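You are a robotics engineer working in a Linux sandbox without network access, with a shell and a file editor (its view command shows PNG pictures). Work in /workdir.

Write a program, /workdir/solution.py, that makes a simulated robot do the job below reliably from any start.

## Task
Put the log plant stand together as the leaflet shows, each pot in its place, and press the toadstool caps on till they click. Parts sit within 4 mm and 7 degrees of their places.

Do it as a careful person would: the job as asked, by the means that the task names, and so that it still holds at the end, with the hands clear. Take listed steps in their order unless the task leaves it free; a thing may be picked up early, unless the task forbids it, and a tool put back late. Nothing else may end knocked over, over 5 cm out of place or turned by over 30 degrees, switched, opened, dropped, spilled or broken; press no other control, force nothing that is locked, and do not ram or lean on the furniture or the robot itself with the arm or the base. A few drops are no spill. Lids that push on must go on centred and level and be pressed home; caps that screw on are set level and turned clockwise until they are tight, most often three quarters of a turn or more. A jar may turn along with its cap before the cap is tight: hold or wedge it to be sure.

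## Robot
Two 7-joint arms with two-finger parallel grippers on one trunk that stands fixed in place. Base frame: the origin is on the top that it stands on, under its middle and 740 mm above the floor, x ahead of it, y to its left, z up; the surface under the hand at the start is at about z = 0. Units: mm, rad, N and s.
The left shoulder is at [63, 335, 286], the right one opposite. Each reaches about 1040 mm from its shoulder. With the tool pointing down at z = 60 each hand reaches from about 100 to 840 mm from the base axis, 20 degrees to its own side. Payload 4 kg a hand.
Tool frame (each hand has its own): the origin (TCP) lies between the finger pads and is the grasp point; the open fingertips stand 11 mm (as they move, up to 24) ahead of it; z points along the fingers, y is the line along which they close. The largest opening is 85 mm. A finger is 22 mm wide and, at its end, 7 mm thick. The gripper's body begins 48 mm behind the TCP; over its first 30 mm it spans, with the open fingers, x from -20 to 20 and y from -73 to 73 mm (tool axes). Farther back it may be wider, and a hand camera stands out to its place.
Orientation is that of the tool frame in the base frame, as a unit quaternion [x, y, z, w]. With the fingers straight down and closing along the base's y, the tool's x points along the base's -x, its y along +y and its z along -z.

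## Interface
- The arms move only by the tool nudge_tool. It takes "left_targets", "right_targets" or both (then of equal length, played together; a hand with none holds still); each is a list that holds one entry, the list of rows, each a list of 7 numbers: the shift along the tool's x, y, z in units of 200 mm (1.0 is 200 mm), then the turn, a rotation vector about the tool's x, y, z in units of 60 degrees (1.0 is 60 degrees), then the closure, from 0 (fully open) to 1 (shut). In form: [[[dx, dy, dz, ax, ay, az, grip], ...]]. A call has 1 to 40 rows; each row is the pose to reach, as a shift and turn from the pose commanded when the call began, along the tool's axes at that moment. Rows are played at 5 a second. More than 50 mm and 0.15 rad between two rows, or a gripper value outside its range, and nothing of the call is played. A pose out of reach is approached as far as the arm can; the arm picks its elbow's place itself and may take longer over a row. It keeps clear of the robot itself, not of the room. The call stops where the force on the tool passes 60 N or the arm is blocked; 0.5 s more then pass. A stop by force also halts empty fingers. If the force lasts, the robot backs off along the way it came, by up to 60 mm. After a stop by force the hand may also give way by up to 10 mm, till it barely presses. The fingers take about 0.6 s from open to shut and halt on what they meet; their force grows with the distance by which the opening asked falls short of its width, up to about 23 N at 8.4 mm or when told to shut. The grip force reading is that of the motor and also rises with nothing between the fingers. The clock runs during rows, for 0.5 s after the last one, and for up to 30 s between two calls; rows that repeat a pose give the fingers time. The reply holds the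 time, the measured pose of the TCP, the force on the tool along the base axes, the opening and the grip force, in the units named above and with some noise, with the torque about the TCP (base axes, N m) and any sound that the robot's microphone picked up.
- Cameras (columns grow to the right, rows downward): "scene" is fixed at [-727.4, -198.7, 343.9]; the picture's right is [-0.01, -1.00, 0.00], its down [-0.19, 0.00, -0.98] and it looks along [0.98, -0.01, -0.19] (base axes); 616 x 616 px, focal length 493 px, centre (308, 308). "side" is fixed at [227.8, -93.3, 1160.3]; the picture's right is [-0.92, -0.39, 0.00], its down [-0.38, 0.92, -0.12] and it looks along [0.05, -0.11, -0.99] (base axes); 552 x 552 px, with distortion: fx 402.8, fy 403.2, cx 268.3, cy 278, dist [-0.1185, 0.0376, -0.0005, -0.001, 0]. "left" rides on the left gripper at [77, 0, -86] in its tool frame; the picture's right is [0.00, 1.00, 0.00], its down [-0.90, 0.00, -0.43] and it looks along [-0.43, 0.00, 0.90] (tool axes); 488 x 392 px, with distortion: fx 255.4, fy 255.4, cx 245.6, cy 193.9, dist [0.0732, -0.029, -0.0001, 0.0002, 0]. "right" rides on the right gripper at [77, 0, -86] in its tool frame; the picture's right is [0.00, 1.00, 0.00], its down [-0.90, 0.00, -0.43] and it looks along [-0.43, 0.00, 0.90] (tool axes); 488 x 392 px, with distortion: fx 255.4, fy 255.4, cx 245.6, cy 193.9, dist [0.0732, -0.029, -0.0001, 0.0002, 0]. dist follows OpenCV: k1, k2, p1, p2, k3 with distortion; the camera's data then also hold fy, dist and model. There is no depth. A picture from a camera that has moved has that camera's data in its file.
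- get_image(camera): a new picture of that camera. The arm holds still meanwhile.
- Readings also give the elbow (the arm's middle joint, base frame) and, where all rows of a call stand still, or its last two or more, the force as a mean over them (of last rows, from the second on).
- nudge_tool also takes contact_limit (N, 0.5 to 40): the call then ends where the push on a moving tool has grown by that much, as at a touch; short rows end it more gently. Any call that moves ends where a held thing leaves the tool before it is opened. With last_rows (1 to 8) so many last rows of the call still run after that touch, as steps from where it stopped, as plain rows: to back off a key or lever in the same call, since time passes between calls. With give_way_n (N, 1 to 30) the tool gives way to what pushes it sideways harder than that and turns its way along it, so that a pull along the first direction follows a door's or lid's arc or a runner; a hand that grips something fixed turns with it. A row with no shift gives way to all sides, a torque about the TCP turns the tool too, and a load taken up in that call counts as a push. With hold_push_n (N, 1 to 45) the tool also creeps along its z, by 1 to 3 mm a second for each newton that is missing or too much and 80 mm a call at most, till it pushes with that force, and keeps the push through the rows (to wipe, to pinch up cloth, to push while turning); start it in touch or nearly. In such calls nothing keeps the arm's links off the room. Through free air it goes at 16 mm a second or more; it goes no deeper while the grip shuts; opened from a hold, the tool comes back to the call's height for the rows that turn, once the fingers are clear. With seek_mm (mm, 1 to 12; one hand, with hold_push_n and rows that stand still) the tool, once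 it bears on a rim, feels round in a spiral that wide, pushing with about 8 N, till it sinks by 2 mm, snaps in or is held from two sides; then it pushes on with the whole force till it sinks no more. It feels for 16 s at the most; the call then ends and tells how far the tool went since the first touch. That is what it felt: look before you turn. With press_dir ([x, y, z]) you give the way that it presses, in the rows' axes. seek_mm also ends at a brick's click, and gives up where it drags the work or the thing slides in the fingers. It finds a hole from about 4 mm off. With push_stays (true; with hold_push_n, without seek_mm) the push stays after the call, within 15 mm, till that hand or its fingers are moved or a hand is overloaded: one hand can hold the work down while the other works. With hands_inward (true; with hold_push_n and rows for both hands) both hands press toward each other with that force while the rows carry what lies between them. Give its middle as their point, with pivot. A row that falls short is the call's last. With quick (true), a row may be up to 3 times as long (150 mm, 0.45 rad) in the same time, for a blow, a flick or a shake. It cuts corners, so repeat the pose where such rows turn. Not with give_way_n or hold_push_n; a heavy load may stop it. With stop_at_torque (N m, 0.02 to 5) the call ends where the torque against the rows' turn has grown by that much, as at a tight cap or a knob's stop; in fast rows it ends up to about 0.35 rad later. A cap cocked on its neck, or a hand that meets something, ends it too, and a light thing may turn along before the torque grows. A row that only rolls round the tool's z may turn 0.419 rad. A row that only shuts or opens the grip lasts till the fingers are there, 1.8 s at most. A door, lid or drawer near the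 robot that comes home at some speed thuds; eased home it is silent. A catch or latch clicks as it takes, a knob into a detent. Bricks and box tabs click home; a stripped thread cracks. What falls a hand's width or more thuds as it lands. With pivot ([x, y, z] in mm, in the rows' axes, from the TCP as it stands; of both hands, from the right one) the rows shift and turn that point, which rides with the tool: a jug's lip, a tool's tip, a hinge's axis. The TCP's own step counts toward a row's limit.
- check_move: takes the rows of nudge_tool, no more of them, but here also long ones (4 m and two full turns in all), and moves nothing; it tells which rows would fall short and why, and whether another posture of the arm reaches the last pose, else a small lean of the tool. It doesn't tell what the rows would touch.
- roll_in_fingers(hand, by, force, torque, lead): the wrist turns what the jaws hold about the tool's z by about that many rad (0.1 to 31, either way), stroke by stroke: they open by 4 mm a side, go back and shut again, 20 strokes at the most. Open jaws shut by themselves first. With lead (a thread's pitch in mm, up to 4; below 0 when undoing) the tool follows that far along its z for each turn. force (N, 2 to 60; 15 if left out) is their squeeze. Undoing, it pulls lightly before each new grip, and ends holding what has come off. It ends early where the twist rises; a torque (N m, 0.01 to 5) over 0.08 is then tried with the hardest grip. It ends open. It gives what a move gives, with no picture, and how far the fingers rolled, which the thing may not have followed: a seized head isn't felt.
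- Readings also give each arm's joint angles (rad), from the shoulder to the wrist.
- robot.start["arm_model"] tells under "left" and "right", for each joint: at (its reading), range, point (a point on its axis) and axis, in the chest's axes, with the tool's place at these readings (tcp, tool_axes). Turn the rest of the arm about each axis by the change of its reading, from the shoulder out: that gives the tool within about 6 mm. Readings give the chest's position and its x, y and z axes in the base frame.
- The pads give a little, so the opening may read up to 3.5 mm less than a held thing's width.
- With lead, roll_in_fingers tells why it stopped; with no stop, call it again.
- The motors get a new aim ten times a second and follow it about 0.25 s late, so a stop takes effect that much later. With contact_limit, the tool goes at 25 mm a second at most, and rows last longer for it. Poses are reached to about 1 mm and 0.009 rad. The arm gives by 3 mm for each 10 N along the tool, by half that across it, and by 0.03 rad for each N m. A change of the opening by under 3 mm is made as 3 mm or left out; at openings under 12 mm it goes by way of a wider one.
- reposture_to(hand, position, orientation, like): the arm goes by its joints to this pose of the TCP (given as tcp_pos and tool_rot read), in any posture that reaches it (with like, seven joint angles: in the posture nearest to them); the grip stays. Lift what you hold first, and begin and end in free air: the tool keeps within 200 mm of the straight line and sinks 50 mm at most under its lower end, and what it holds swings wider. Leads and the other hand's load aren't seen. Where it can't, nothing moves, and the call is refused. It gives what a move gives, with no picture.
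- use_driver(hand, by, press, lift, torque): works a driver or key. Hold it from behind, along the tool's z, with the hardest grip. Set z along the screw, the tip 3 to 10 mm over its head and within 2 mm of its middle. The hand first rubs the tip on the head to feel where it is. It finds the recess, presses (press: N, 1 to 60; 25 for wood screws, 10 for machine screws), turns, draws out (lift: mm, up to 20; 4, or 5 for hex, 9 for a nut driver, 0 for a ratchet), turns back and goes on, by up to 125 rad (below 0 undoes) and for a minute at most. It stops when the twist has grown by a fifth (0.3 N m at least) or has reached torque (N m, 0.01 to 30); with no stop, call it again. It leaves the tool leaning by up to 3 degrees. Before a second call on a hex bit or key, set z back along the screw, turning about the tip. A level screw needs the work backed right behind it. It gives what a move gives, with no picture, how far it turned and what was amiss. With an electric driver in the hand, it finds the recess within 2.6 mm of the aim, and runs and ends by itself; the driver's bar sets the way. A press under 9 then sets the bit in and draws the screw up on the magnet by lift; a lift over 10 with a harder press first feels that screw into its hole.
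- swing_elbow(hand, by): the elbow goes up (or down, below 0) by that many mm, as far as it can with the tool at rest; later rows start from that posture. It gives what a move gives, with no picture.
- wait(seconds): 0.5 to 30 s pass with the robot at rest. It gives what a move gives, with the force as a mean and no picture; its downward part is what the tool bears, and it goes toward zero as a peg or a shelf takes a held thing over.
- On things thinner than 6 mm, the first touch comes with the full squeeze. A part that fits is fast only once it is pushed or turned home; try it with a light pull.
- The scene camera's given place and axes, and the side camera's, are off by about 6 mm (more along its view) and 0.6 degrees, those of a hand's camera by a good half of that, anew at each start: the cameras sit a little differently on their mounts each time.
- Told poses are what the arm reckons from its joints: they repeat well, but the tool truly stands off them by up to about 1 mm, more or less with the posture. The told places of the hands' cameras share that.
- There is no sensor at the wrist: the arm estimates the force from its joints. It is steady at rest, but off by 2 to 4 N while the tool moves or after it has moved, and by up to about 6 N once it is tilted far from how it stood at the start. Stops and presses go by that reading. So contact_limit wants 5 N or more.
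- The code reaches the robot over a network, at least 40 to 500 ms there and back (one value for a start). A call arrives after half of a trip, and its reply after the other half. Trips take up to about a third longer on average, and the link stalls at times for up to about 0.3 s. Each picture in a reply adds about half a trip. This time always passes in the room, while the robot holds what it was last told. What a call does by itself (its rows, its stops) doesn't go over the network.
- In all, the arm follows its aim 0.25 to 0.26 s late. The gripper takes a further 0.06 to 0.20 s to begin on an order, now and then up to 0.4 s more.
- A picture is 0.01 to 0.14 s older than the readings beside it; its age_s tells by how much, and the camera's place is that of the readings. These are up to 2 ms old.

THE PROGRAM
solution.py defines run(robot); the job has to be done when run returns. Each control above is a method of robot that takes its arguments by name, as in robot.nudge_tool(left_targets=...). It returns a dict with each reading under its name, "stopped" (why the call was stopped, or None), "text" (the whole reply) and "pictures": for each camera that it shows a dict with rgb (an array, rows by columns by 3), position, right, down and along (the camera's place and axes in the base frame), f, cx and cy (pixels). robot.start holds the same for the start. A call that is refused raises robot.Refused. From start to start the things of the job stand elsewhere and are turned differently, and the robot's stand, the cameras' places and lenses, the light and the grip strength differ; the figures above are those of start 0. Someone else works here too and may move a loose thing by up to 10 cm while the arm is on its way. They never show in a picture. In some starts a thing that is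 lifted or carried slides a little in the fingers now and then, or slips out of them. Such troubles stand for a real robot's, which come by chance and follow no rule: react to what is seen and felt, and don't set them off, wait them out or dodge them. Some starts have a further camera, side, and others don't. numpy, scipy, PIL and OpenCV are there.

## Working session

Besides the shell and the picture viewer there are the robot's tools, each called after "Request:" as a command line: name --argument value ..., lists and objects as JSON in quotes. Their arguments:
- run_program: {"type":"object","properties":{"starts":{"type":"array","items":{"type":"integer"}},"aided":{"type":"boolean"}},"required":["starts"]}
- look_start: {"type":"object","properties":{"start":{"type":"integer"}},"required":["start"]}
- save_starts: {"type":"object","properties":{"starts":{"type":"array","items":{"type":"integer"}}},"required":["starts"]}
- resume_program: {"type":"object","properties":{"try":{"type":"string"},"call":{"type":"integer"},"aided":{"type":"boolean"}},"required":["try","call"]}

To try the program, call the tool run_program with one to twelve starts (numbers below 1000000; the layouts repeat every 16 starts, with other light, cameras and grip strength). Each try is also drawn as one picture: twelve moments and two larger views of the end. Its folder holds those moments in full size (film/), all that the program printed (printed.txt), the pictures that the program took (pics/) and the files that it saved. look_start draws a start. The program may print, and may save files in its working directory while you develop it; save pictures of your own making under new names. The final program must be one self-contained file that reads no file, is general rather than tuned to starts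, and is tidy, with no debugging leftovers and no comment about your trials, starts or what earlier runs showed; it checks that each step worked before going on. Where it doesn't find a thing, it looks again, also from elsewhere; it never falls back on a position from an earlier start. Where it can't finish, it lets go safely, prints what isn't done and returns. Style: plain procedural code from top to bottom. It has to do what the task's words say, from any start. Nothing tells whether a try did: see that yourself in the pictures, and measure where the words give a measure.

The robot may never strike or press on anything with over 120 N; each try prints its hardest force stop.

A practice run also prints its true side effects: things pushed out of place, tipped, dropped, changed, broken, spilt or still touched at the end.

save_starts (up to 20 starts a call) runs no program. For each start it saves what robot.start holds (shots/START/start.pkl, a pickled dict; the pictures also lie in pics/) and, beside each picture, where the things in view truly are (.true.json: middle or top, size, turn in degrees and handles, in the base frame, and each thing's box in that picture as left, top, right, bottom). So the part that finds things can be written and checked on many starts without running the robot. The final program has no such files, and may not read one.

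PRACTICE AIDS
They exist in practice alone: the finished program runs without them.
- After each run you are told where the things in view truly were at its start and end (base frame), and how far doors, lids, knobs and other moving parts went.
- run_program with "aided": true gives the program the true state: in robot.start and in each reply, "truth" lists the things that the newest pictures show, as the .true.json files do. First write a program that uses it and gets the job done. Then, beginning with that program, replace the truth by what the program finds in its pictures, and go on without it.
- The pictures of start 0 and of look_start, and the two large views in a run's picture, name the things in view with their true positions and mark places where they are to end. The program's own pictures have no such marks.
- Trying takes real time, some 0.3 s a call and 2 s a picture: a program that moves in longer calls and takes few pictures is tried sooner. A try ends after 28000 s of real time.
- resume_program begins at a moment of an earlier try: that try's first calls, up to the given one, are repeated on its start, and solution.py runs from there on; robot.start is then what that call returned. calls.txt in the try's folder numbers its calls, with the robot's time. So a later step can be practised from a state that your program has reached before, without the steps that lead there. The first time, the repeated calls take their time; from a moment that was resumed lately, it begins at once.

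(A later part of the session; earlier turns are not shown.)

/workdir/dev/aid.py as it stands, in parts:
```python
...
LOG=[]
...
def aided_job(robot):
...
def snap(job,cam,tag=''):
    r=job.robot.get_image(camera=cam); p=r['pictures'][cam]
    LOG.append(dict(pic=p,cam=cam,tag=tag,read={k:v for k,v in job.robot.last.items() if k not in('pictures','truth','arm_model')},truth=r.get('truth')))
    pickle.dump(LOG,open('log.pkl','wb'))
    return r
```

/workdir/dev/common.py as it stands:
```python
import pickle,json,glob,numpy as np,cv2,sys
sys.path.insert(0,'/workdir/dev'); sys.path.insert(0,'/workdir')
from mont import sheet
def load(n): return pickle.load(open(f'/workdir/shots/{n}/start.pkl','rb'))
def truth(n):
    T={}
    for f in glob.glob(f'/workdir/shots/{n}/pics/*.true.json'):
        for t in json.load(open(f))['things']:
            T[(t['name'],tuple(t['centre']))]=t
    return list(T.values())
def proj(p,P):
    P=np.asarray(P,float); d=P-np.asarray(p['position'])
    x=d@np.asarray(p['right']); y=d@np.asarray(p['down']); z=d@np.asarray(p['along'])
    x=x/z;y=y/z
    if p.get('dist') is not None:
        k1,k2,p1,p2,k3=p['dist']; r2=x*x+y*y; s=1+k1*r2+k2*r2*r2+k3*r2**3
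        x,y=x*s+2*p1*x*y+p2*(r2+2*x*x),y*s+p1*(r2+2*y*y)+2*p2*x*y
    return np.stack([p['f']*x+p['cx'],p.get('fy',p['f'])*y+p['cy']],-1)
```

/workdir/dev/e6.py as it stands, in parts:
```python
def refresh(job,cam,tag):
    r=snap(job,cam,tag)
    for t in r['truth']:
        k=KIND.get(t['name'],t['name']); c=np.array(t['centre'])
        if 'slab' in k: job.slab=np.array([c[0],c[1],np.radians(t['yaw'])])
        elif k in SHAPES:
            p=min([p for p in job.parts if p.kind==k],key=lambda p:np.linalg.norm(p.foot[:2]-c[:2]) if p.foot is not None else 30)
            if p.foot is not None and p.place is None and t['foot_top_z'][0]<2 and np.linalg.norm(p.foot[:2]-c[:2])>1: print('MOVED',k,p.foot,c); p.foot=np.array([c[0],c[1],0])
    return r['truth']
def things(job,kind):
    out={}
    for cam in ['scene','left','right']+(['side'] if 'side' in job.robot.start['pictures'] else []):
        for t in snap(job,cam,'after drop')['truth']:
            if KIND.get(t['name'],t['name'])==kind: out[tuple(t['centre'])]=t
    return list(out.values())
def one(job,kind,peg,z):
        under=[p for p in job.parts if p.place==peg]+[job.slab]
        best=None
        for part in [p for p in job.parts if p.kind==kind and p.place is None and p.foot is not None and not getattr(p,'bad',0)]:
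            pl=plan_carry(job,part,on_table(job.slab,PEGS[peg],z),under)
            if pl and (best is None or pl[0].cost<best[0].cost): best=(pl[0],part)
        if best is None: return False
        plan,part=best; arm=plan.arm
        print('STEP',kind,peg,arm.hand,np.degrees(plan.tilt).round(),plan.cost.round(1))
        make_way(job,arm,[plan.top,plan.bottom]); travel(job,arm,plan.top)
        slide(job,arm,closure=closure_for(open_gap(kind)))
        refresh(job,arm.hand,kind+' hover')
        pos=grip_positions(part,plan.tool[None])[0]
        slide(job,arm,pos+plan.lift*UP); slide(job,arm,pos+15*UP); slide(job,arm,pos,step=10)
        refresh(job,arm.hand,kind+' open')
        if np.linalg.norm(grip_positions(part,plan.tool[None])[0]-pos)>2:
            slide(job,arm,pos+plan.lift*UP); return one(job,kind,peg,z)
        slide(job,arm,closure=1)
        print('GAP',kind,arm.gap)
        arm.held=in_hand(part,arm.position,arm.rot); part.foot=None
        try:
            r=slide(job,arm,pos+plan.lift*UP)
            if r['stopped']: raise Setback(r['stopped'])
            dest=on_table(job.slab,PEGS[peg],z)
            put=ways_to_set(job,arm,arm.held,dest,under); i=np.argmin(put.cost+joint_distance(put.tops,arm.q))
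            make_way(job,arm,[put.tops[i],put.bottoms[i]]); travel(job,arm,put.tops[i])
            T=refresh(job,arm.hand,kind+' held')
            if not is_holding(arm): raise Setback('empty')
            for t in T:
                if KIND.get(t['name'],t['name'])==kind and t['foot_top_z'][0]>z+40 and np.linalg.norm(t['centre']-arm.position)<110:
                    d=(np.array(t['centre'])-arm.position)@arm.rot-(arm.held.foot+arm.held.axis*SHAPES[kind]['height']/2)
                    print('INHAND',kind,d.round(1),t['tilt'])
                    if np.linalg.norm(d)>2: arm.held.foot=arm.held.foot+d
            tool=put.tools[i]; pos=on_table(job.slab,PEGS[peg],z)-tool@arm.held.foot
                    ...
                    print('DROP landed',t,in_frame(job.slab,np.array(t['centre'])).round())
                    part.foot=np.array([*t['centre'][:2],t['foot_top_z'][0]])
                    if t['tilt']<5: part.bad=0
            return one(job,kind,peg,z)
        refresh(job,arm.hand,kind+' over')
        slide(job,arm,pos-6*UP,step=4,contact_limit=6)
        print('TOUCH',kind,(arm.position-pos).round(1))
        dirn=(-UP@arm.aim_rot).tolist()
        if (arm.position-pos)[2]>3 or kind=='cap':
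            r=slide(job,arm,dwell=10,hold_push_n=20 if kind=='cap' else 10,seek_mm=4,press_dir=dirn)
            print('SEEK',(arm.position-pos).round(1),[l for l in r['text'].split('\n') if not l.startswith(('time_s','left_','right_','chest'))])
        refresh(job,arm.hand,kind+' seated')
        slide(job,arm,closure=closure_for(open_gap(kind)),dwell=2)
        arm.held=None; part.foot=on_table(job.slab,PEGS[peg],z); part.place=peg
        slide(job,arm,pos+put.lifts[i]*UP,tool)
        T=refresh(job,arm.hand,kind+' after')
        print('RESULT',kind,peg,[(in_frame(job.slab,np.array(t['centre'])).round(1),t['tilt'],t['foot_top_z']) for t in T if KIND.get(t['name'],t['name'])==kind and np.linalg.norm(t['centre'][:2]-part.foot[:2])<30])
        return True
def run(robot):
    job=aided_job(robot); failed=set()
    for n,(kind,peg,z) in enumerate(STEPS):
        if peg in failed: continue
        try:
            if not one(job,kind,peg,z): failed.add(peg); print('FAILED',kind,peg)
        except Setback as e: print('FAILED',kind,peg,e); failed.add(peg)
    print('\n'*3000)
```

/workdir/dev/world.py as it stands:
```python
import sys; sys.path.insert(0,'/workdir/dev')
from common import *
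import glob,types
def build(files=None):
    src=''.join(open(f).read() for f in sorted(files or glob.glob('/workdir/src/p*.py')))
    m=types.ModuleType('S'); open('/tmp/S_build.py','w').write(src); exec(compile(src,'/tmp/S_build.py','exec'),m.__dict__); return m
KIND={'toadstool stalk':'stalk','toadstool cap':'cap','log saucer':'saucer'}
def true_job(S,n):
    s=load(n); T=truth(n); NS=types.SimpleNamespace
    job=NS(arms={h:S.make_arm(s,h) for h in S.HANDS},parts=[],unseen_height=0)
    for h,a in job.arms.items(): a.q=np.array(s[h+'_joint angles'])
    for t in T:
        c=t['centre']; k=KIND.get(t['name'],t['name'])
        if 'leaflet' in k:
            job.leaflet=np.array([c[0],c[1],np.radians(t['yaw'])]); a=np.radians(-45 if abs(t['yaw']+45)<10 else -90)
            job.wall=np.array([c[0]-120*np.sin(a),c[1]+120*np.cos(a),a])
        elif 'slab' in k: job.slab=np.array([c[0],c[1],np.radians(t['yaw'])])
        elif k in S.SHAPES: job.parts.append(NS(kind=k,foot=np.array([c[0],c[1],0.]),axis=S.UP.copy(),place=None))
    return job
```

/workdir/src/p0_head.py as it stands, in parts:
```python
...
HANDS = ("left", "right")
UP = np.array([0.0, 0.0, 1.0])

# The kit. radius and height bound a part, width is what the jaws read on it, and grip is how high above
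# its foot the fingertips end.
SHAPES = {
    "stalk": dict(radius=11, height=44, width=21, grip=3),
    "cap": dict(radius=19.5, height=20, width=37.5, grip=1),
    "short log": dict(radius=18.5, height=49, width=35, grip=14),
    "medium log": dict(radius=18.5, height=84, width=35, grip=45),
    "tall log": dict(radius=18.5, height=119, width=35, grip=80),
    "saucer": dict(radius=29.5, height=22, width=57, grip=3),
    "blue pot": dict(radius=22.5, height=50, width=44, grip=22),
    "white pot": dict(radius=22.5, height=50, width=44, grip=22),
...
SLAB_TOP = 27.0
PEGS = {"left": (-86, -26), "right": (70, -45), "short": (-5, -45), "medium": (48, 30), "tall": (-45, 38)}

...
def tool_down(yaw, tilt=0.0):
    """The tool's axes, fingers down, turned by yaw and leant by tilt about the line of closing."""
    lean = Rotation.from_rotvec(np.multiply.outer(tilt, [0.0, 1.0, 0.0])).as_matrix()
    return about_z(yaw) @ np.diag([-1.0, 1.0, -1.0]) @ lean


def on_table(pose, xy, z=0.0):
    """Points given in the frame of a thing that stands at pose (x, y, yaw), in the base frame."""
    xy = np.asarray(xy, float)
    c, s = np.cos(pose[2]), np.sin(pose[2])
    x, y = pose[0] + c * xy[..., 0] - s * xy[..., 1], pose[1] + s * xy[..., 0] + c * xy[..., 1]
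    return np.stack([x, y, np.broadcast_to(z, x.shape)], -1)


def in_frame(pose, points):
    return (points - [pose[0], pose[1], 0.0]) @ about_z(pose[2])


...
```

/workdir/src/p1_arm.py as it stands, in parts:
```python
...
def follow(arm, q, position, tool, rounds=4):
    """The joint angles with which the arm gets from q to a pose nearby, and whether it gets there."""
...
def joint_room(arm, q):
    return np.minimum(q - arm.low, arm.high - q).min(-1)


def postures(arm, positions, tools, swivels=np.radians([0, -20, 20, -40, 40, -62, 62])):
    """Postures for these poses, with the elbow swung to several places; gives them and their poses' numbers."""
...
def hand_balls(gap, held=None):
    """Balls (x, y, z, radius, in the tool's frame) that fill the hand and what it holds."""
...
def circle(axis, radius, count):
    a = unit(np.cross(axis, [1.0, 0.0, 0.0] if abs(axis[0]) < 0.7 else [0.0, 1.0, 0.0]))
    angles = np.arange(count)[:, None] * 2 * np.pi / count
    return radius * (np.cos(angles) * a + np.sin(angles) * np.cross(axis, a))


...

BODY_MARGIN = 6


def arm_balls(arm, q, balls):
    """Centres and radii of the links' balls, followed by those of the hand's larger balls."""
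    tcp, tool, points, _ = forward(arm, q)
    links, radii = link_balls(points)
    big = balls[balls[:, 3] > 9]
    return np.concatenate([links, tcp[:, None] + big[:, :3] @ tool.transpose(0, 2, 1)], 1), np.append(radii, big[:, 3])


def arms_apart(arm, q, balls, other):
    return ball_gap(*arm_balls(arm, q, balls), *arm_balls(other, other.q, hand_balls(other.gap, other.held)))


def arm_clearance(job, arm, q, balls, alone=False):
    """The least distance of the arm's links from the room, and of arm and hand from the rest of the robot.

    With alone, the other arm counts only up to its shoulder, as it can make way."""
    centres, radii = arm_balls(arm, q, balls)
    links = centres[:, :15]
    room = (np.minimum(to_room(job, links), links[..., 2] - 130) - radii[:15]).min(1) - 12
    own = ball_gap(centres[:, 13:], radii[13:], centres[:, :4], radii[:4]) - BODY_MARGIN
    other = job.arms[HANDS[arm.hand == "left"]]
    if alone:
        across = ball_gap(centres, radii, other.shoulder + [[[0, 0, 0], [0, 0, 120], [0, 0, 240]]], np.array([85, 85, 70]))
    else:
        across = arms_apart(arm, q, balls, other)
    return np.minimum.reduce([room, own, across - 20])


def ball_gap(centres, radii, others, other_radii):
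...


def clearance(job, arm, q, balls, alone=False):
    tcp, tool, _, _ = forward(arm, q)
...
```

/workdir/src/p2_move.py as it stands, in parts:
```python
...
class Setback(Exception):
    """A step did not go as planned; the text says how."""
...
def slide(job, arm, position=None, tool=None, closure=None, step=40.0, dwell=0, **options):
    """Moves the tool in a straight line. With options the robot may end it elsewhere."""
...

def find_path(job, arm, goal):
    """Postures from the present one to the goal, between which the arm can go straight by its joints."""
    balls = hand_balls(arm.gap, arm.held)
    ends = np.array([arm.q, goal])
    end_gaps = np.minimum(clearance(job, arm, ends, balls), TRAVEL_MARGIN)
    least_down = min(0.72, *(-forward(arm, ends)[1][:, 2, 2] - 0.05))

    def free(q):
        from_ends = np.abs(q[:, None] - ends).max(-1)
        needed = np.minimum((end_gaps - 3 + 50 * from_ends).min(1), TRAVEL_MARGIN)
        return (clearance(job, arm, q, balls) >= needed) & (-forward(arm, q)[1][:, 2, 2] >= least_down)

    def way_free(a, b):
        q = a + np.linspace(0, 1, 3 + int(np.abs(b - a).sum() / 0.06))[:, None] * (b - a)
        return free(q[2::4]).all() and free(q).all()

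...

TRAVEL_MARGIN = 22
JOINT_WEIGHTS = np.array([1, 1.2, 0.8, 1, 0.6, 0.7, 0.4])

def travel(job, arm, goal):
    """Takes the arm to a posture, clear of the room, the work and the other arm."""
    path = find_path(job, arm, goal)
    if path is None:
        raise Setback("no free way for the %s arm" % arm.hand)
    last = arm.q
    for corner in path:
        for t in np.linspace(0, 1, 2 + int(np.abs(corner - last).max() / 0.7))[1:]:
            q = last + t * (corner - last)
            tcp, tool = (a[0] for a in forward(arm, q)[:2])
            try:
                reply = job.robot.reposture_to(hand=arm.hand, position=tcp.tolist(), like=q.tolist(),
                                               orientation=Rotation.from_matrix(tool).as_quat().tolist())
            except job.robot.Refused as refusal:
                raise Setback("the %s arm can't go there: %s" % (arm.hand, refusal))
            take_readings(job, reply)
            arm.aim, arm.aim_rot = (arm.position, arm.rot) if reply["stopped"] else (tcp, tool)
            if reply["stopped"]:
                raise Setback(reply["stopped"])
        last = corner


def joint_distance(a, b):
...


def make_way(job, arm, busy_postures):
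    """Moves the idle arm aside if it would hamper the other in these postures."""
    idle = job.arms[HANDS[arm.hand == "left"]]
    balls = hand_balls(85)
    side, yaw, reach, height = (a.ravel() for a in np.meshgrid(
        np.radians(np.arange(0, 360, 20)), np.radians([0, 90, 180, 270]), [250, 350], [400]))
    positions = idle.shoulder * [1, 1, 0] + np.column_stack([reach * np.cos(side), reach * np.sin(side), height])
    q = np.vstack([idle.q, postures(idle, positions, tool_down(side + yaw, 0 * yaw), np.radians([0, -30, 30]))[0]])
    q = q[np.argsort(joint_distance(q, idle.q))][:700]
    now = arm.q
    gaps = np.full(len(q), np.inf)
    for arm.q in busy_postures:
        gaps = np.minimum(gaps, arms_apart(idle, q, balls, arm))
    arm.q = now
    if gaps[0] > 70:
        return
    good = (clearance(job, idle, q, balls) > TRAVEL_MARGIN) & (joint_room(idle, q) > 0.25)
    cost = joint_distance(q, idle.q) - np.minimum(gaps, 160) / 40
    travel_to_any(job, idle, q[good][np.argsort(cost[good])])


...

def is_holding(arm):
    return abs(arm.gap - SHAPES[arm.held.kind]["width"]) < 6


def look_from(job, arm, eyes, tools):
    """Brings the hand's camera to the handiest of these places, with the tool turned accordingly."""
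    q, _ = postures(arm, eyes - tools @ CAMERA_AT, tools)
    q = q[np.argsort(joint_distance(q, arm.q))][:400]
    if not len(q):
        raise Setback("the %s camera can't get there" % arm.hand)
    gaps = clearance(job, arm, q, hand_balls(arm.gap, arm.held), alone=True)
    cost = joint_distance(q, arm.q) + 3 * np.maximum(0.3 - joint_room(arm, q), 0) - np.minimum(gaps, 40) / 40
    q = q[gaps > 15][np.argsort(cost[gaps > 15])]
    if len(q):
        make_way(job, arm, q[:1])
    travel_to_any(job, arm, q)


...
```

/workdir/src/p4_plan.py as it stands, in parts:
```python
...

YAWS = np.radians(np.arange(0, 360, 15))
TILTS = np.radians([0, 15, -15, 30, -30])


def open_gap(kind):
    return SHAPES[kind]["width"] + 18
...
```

View /workdir/view/v.png

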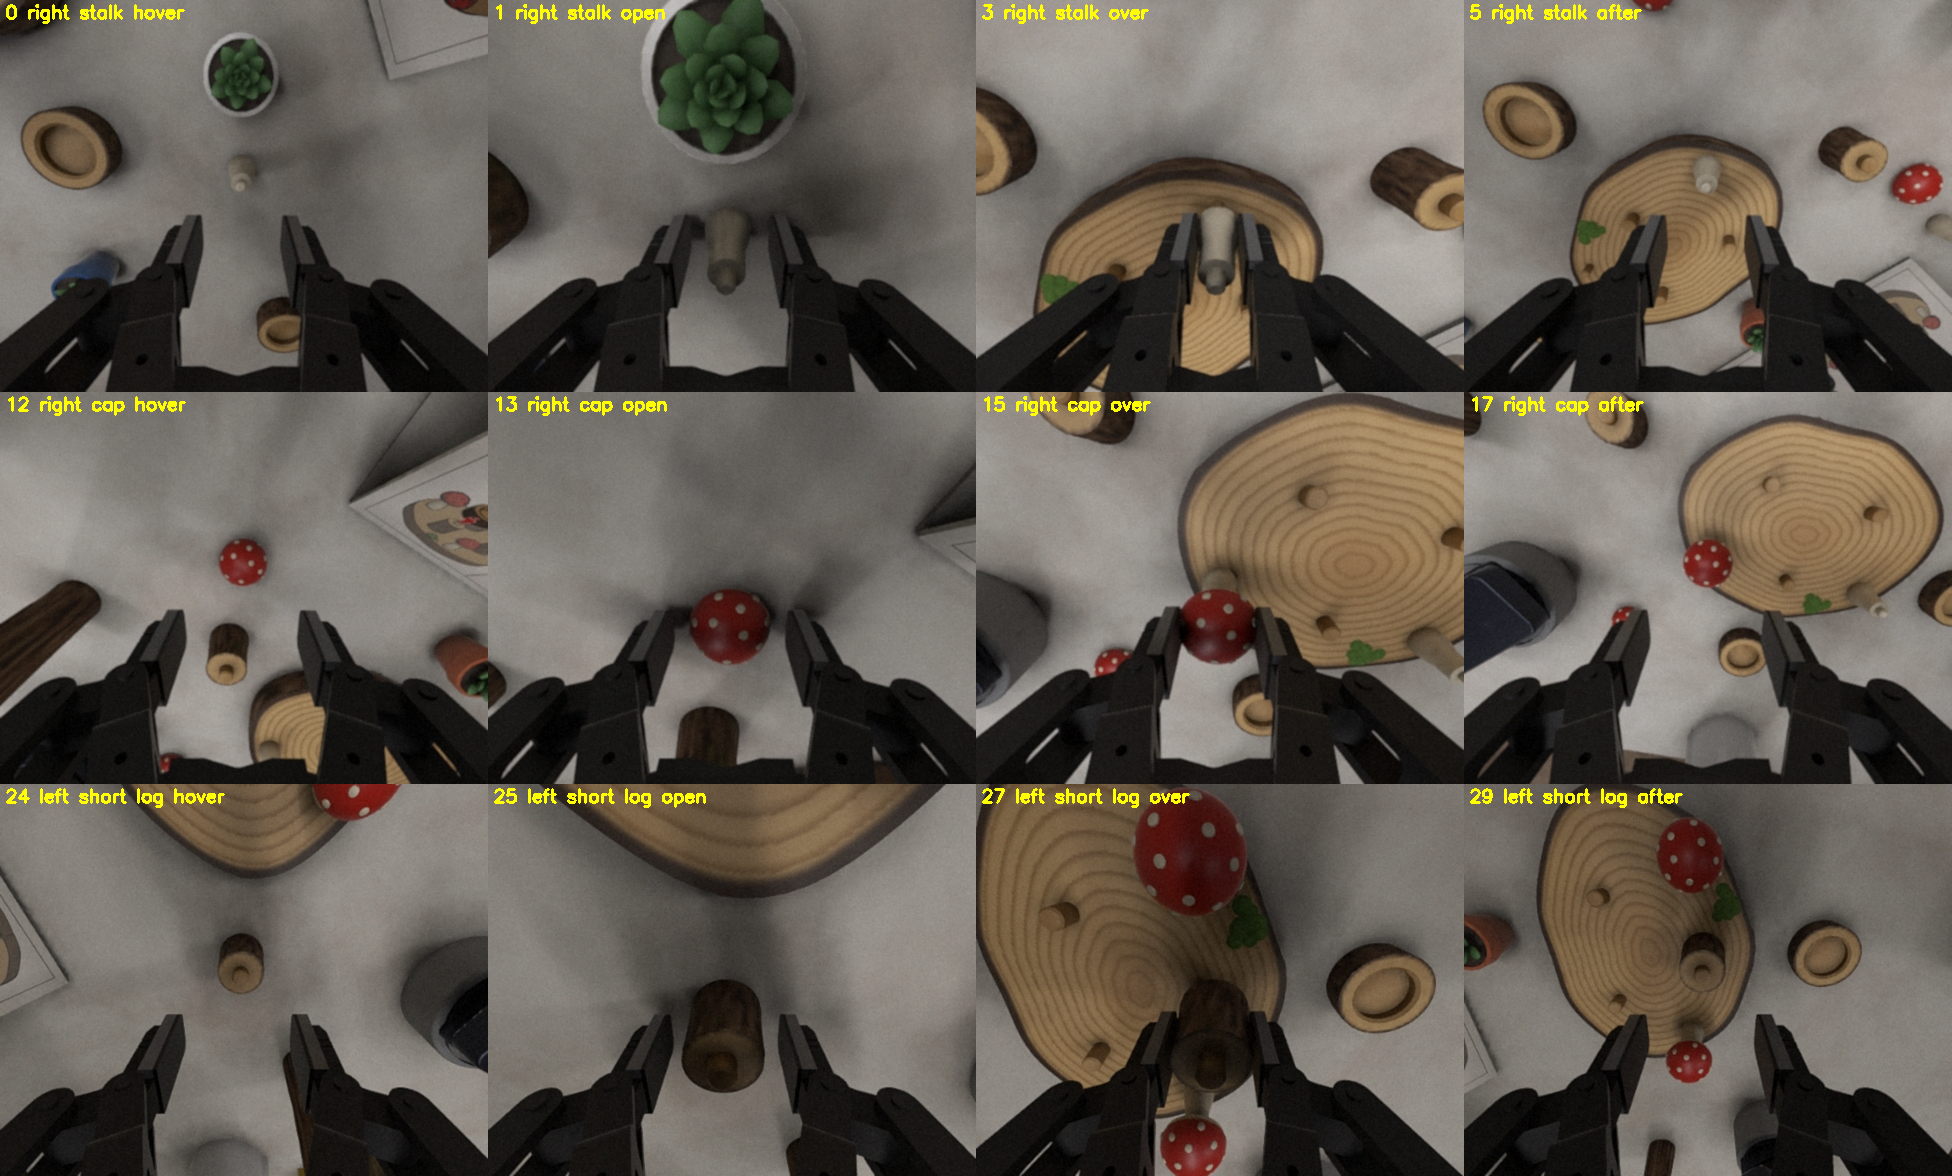

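```bash
cd /workdir && cat > dev/dist.py <<'E'
import sys; sys.path.insert(0,'/workdir/dev')
from world import *
S=build()
im=np.full((1000,1500,3),255,np.uint8)
def px(p): return (int(p[0]+500),int(500-p[1]))
for n in range(16):
    job=true_job(S,n)
    fr=np.array([0,0,job.wall[2]])
    P=S.in_frame(fr,np.array([p.foot for p in job.parts]))
    w=S.in_frame(fr,np.array([*job.wall[:2],0])); sl=S.in_frame(fr,np.array([*job.slab[:2],0]))
    print(n,'wall',w[:2].round(),np.degrees(job.wall[2]),'slab',sl[:2].round(),np.degrees(job.slab[2]-job.wall[2]).round(),'u',P[:,0].min().round(),P[:,0].max().round(),'v',P[:,1].min().round(),P[:,1].max().round(),'rel slab',(P[:,:2].min(0)-sl[:2]).round(),(P[:,:2].max(0)-sl[:2]).round(),[ (t['name'],S.in_frame(fr,np.array(t['centre']))[:2].round()) for t in truth(n) if KIND.get(t['name'],t['name']) not in S.SHAPES and 'slab' not in t['name'] and 'leaflet' not in t['name']])
    col=(255,0,0) if abs(np.degrees(job.wall[2])+45)<1 else (0,0,255)
    for p in P: cv2.circle(im,px(p),5,col,-1)
    cv2.circle(im,px(sl),8,(0,160,0),2)
    for a in job.arms.values(): cv2.circle(im,px(S.in_frame(fr,a.shoulder)),45,col,1)
cv2.circle(im,px((0,0)),50,(0,0,0),2)
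cv2.imwrite('view/v.png',im[::,::,::-1])
E
python3 dev/dist.py
```

```text
0 wall [387. 539.] -45.0 slab [342. 122.] 0.0 u -105.0 721.0 v -86.0 294.0 rel slab [-446. -209.] [379. 172.] []
1 wall [235. 745.] -90.0 slab [192. 322.] 0.0 u -206.0 529.0 v 73.0 518.0 rel slab [-398. -249.] [337. 196.] []
2 wall [247. 541.] -45.0 slab [318. 105.] 3.0 u -88.0 691.0 v -66.0 359.0 rel slab [-407. -171.] [373. 255.] []
3 wall [310. 546.] -45.0 slab [259. 132.] 4.0 u -178.0 699.0 v -23.0 314.0 rel slab [-437. -154.] [441. 182.] []
4 wall [303. 532.] -45.0 slab [292. 122.] 0.0 u 43.0 692.0 v -73.0 317.0 rel slab [-249. -195.] [400. 195.] []
5 wall [274. 440.] -45.0 slab [291.  23.] 0.0 u -52.0 707.0 v -123.0 240.0 rel slab [-344. -146.] [416. 218.] []
6 wall [390. 444.] -45.0 slab [400.   9.] -94.0 u -35.0 830.0 v -233.0 189.0 rel slab [-435. -243.] [431. 180.] []
7 wall [284. 539.] -45.0 slab [275.  74.] 78.0 u -84.0 748.0 v -44.0 347.0 rel slab [-359. -118.] [473. 273.] []
8 wall [340. 494.] -45.0 slab [351.  81.] 2.0 u -106.0 768.0 v -99.0 279.0 rel slab [-457. -180.] [416. 198.] []
9 wall [390. 444.] -45.0 slab [385. 107.] -6.0 u 19.0 852.0 v -108.0 230.0 rel slab [-366. -216.] [467. 122.] []
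10 wall [290. 744.] -90.0 slab [292. 322.] 0.0 u 3.0 751.0 v 169.0 475.0 rel slab [-289. -153.] [459. 153.] []
11 wall [290. 544.] -45.0 slab [288. 158.] -60.0 u -31.0 746.0 v -51.0 351.0 rel slab [-319. -209.] [458. 194.] []
12 wall [268. 541.] -45.0 slab [288. 108.] -96.0 u -95.0 725.0 v -59.0 320.0 rel slab [-383. -168.] [438. 212.] []
13 wall [307. 539.] -45.0 slab [306. 131.] 180.0 u -141.0 644.0 v -100.0 273.0 rel slab [-448. -231.] [338. 142.] []
14 wall [293. 532.] -45.0 slab [292. 122.] 0.0 u -158.0 670.0 v -95.0 316.0 rel slab [-450. -217.] [378. 194.] []
15 wall [344. 450.] -45.0 slab [345.   6.] 83.0 u -26.0 748.0 v -166.0 255.0 rel slab [-371. -172.] [403. 250.] []
```

View /workdir/view/v.png

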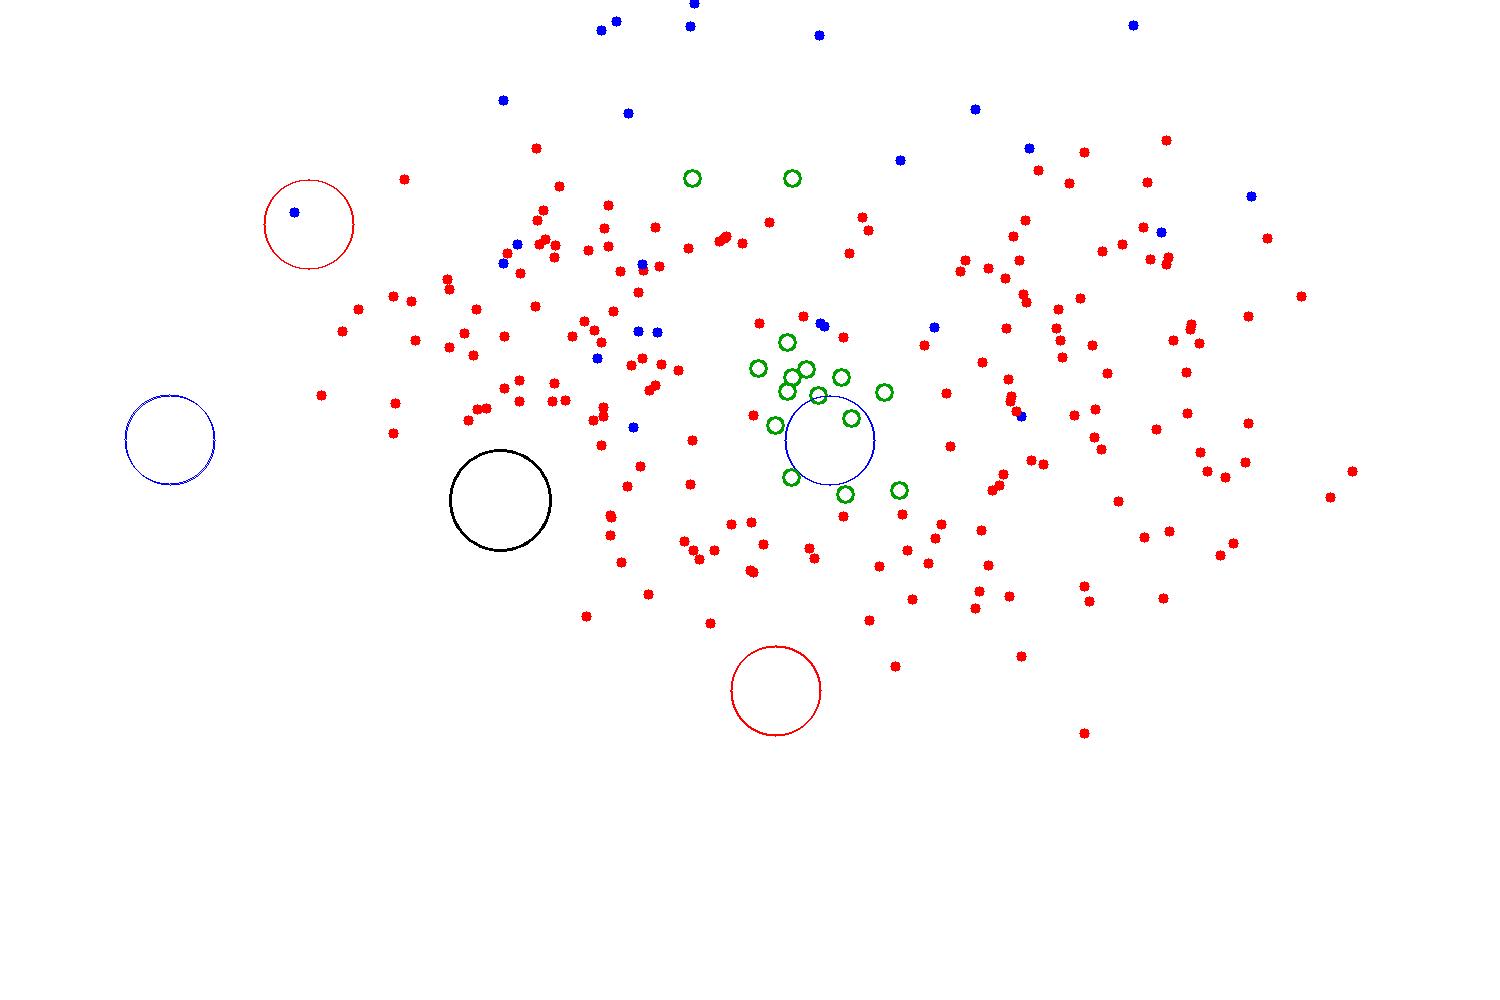

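```bash
cd /workdir && python3 - <<'E'
s=open('src/p2_move.py').read()
s=s.replace('''def find_path(job, arm, goal):
    """Postures from the present one to the goal, between which the arm can go straight by its joints."""
    balls = hand_balls(arm.gap, arm.held)
    ends = np.array([arm.q, goal])
    end_gaps = np.minimum(clearance(job, arm, ends, balls), TRAVEL_MARGIN)
''','''def between(a, b, step):
    return a + np.linspace(0, 1, 3 + int(np.abs(b - a).sum() / step))[:, None] * (b - a)


def find_path(job, arm, goal, alone=False):
    """Postures from the present one to the goal, between which the arm can go straight by its joints."""
    balls = hand_balls(arm.gap, arm.held)
    ends = np.array([arm.q, goal])
    end_gaps = np.minimum(clearance(job, arm, ends, balls, alone), TRAVEL_MARGIN)
    if end_gaps[1] < -3:
        return None
''')
s=s.replace('return (clearance(job, arm, q, balls) >= needed)','return (clearance(job, arm, q, balls, alone) >= needed)')
s=s.replace('''        q = a + np.linspace(0, 1, 3 + int(np.abs(b - a).sum() / 0.06))[:, None] * (b - a)
''','''        q = between(a, b, 0.06)
''')
a=s.index('TRAVEL_MARGIN = 22'); b=s.index('def travel(job')
s=s[:a]+s[b:]
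s=s.replace('''def travel(job, arm, goal):
    """Takes the arm to a posture, clear of the room, the work and the other arm."""
    path = find_path(job, arm, goal)
    if path is None:
        raise Setback("no free way for the %s arm" % arm.hand)
    last = arm.q
''','''def travel(job, arm, goal, then=()):
    """Takes the arm to a posture. The other arm first makes way for that and for the postures that follow."""
    path = find_path(job, arm, goal, alone=True)
    if path is None:
        raise Setback("no free way for the %s arm" % arm.hand)
    way = np.vstack([between(a, b, 0.5) for a, b in zip([arm.q] + path, path)] + list(then))
    make_way(job, arm, way)
    if (arms_apart(arm, way, hand_balls(arm.gap, arm.held), other_arm(job, arm)) < 55).any():
        path = find_path(job, arm, goal)
    if path is None:
        raise Setback("the other arm is in the way of the %s one" % arm.hand)
    run_path(job, arm, path)


def run_path(job, arm, path):
    last = arm.q
''')
a=s.index('def make_way'); b=s.index('def is_holding')
s=s[:a]+'''def make_way(job, arm, way):
    """Moves the idle arm aside if it would hamper the other in these postures."""
    idle = other_arm(job, arm)
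    busy, radii = arm_balls(arm, way, hand_balls(arm.gap, arm.held))
    balls = hand_balls(idle.gap, idle.held)

    def room_left(q):
        centres = arm_balls(idle, q, balls)
        return np.min([ball_gap(*centres, one[None], radii) for one in busy], 0)

    now = room_left(idle.q)[0]
    if now > 65:
        return
    side, yaw, reach = (a.ravel() for a in np.meshgrid(np.radians(np.arange(0, 360, 20)), YAWS[::6], [260, 380]))
    positions = idle.shoulder * [1, 1, 0] + np.column_stack([reach * np.cos(side), reach * np.sin(side), 0 * side + 380])
    q = postures(idle, positions, tool_down(side + yaw, 0 * yaw), np.radians([0, -30, 30]))[0]
    q = q[np.argsort(joint_distance(q, idle.q))][:900]
    q = q[(clearance(job, idle, q, balls) > TRAVEL_MARGIN) & (joint_room(idle, q) > 0.25)]
    gaps = room_left(q)
    cost = joint_distance(q, idle.q) - np.minimum(gaps, 160) / 50 + np.maximum(70 - gaps, 0) / 4
    for i in np.argsort(cost)[:12:3]:
        path = find_path(job, idle, q[i]) if gaps[i] > now + 5 else None
        if path is not None:
            return run_path(job, idle, path)


'''+s[b:]
a=s.index('def look_from')
s=s[:a]+'''def look_from(job, arms, spots, tools, heights):
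    """Brings a hand's camera to the handiest of these views: of a spot, from a height, with the tool so turned."""
    sights = tools @ FREE_SIGHT
    eyes = spots + sights * ((heights - spots[..., 2]) / sights[:, 2])[:, None]
    options = []
    for arm in arms:
        q, _ = postures(arm, eyes - tools @ CAMERA_AT, tools)
        q = q[np.argsort(joint_distance(q, arm.q))][:400]
        if len(q):
            gaps = clearance(job, arm, q, hand_balls(arm.gap, arm.held), alone=True)
            cost = joint_distance(q, arm.q) + 3 * np.maximum(0.3 - joint_room(arm, q), 0) - np.minimum(gaps, 40) / 40
            options += [(cost[i], arm, q[i]) for i in np.flatnonzero(gaps > 15)]
    for _, arm, goal in sorted(options, key=lambda option: option[0])[:12:4]:
        try:
            travel(job, arm, goal)
            return arm
        except Setback:
            if arm.held is not None:
                raise
    return None
'''
open('src/p2_move.py','w').write(s)
s=open('src/p1_arm.py').read()
s=s.replace('BODY_MARGIN = 6\n\n\n','')
s=s.replace('''    other = job.arms[HANDS[arm.hand == "left"]]
''','''    other = other_arm(job, arm)
''')
s=s.replace('''def arms_apart(''','''def other_arm(job, arm):
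    return job.arms[HANDS[arm.hand == "left"]]


def arms_apart(''')
open('src/p1_arm.py','w').write(s)
s=open('src/p4_plan.py').read()
s=s.replace('''YAWS = np.radians(np.arange(0, 360, 15))
TILTS = np.radians([0, 15, -15, 30, -30])


''','')
open('src/p4_plan.py','w').write(s)
s=open('src/p0_head.py').read()
s=s.replace('''UP = np.array([0.0, 0.0, 1.0])
''','''UP = np.array([0.0, 0.0, 1.0])
YAWS = np.radians(np.arange(0, 360, 15))
TILTS = np.radians([0, 15, -15, 30, -30])
BODY_MARGIN = 6
TRAVEL_MARGIN = 22
JOINT_WEIGHTS = np.array([1, 1.2, 0.8, 1, 0.6, 0.7, 0.4])

# In the tool's frame: where the camera sits, and the middle of the view that the fingers leave free.
CAMERA_AT = np.array([77.0, 0.0, -86.0])
FREE_SIGHT = np.array([-0.2, 0.0, 0.98])
''')
s=s.replace('{"left": (-86, -26), "right": (70, -45), "short": (-5, -45), "medium": (48, 30), "tall": (-45, 38)}','{"left": (-85.7, -25.5), "right": (70.3, -43.8), "short": (-4.6, -44.2), "medium": (48.2, 30.6), "tall": (-45.1, 38.1)}')
s=s.replace('width=57','width=57.5').replace('width=44','width=43.5').replace('width=37.5','width=38')
open('src/p0_head.py','w').write(s)
s=open('dev/e6.py').read()
s=s.replace("make_way(job,arm,[plan.top,plan.bottom]); travel(job,arm,plan.top)","travel(job,arm,plan.top,[plan.bottom])")
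s=s.replace("make_way(job,arm,[put.tops[i],put.bottoms[i]]); travel(job,arm,put.tops[i])","travel(job,arm,put.tops[i],[put.bottoms[i]])")
s=s.replace("""        if (arm.position-pos)[2]>3 or kind=='cap':
            r=slide(job,arm,dwell=10,hold_push_n=20 if kind=='cap' else 10,seek_mm=4,press_dir=dirn)
""","""        if (arm.position-pos)[2]>3:
            r=slide(job,arm,dwell=10,hold_push_n=10,seek_mm=4,press_dir=dirn)
""")
s=s.replace("""        refresh(job,arm.hand,kind+' seated')
""","""        if kind=='cap':
            for N in (12,16,20,25,30):
                r=slide(job,arm,dwell=6,hold_push_n=N,press_dir=dirn)
                print('PRESS',N,(arm.position-pos).round(1),arm.gap,'snap' in r['text'])
                if 'snap' in r['text']: break
""")
s=s.replace("""        slide(job,arm,closure=1)
        print('GAP',kind,arm.gap)
""","""        slide(job,arm,closure=1)
        print('GAP',kind,arm.gap); refresh(job,arm.hand,kind+' shut')
""")
s=s.replace("""    job=aided_job(robot); failed=set()
""","""    job=aided_job(robot); failed=set()
    job.unseen_height=130; keep=job.parts; job.parts=[]
    flat=tool_down(YAWS,0*YAWS)
    for x,y in [(0,-420),(-300,-300),(-300,-540),(0,-600),(300,-540),(300,-300),(450,-420),(-430,-420)]:
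        arm=look_from(job,job.arms.values(),on_table(job.wall,(x,y)),flat,380)
        if arm is None: print('FAILED view',x,y); continue
        refresh_slab(job,arm.hand,'survey')
    job.unseen_height=0; job.parts=keep
    for arm in job.arms.values():
        for k,h in enumerate((300,300,300,170,170,170)):
            y0=np.arctan2(-arm.rot[1,0],-arm.rot[0,0]) if k==0 else y0
            yaws=y0+np.radians([0,120,240,240,120,0][k]+np.array([0,-15,15,-30,30]))
            if look_from(job,[arm],on_table(job.slab,(0,0),27),tool_down(yaws,0*yaws),h) is None: print('FAILED cal',arm.hand,k); continue
            refresh(job,arm.hand,'cal')
""")
s=s.replace("def things(","""def refresh_slab(job,cam,tag):
    for t in snap(job,cam,tag)['truth']:
        if 'slab' in t['name']: job.slab=np.array([*t['centre'][:2],np.radians(t['yaw'])])
def things(""")
s=s.replace("    print('\\n'*3000)","    dump(); print('\\n'*3000)")
open('dev/e7.py','w').write(s)
s=open('dev/aid.py').read()
s=s.replace("    pickle.dump(LOG,open('log.pkl','wb'))\n    return r","    return r\ndef dump(): pickle.dump(LOG,open('log.pkl','wb'))")
open('dev/aid.py','w').write(s)
E
cat src/p*.py dev/aid.py dev/e7.py > solution.py; python3 -c "import solution"; df -h /workdir | tail -1
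```

```text
/dev/vda        252G  1.8G   80G   3% /
```

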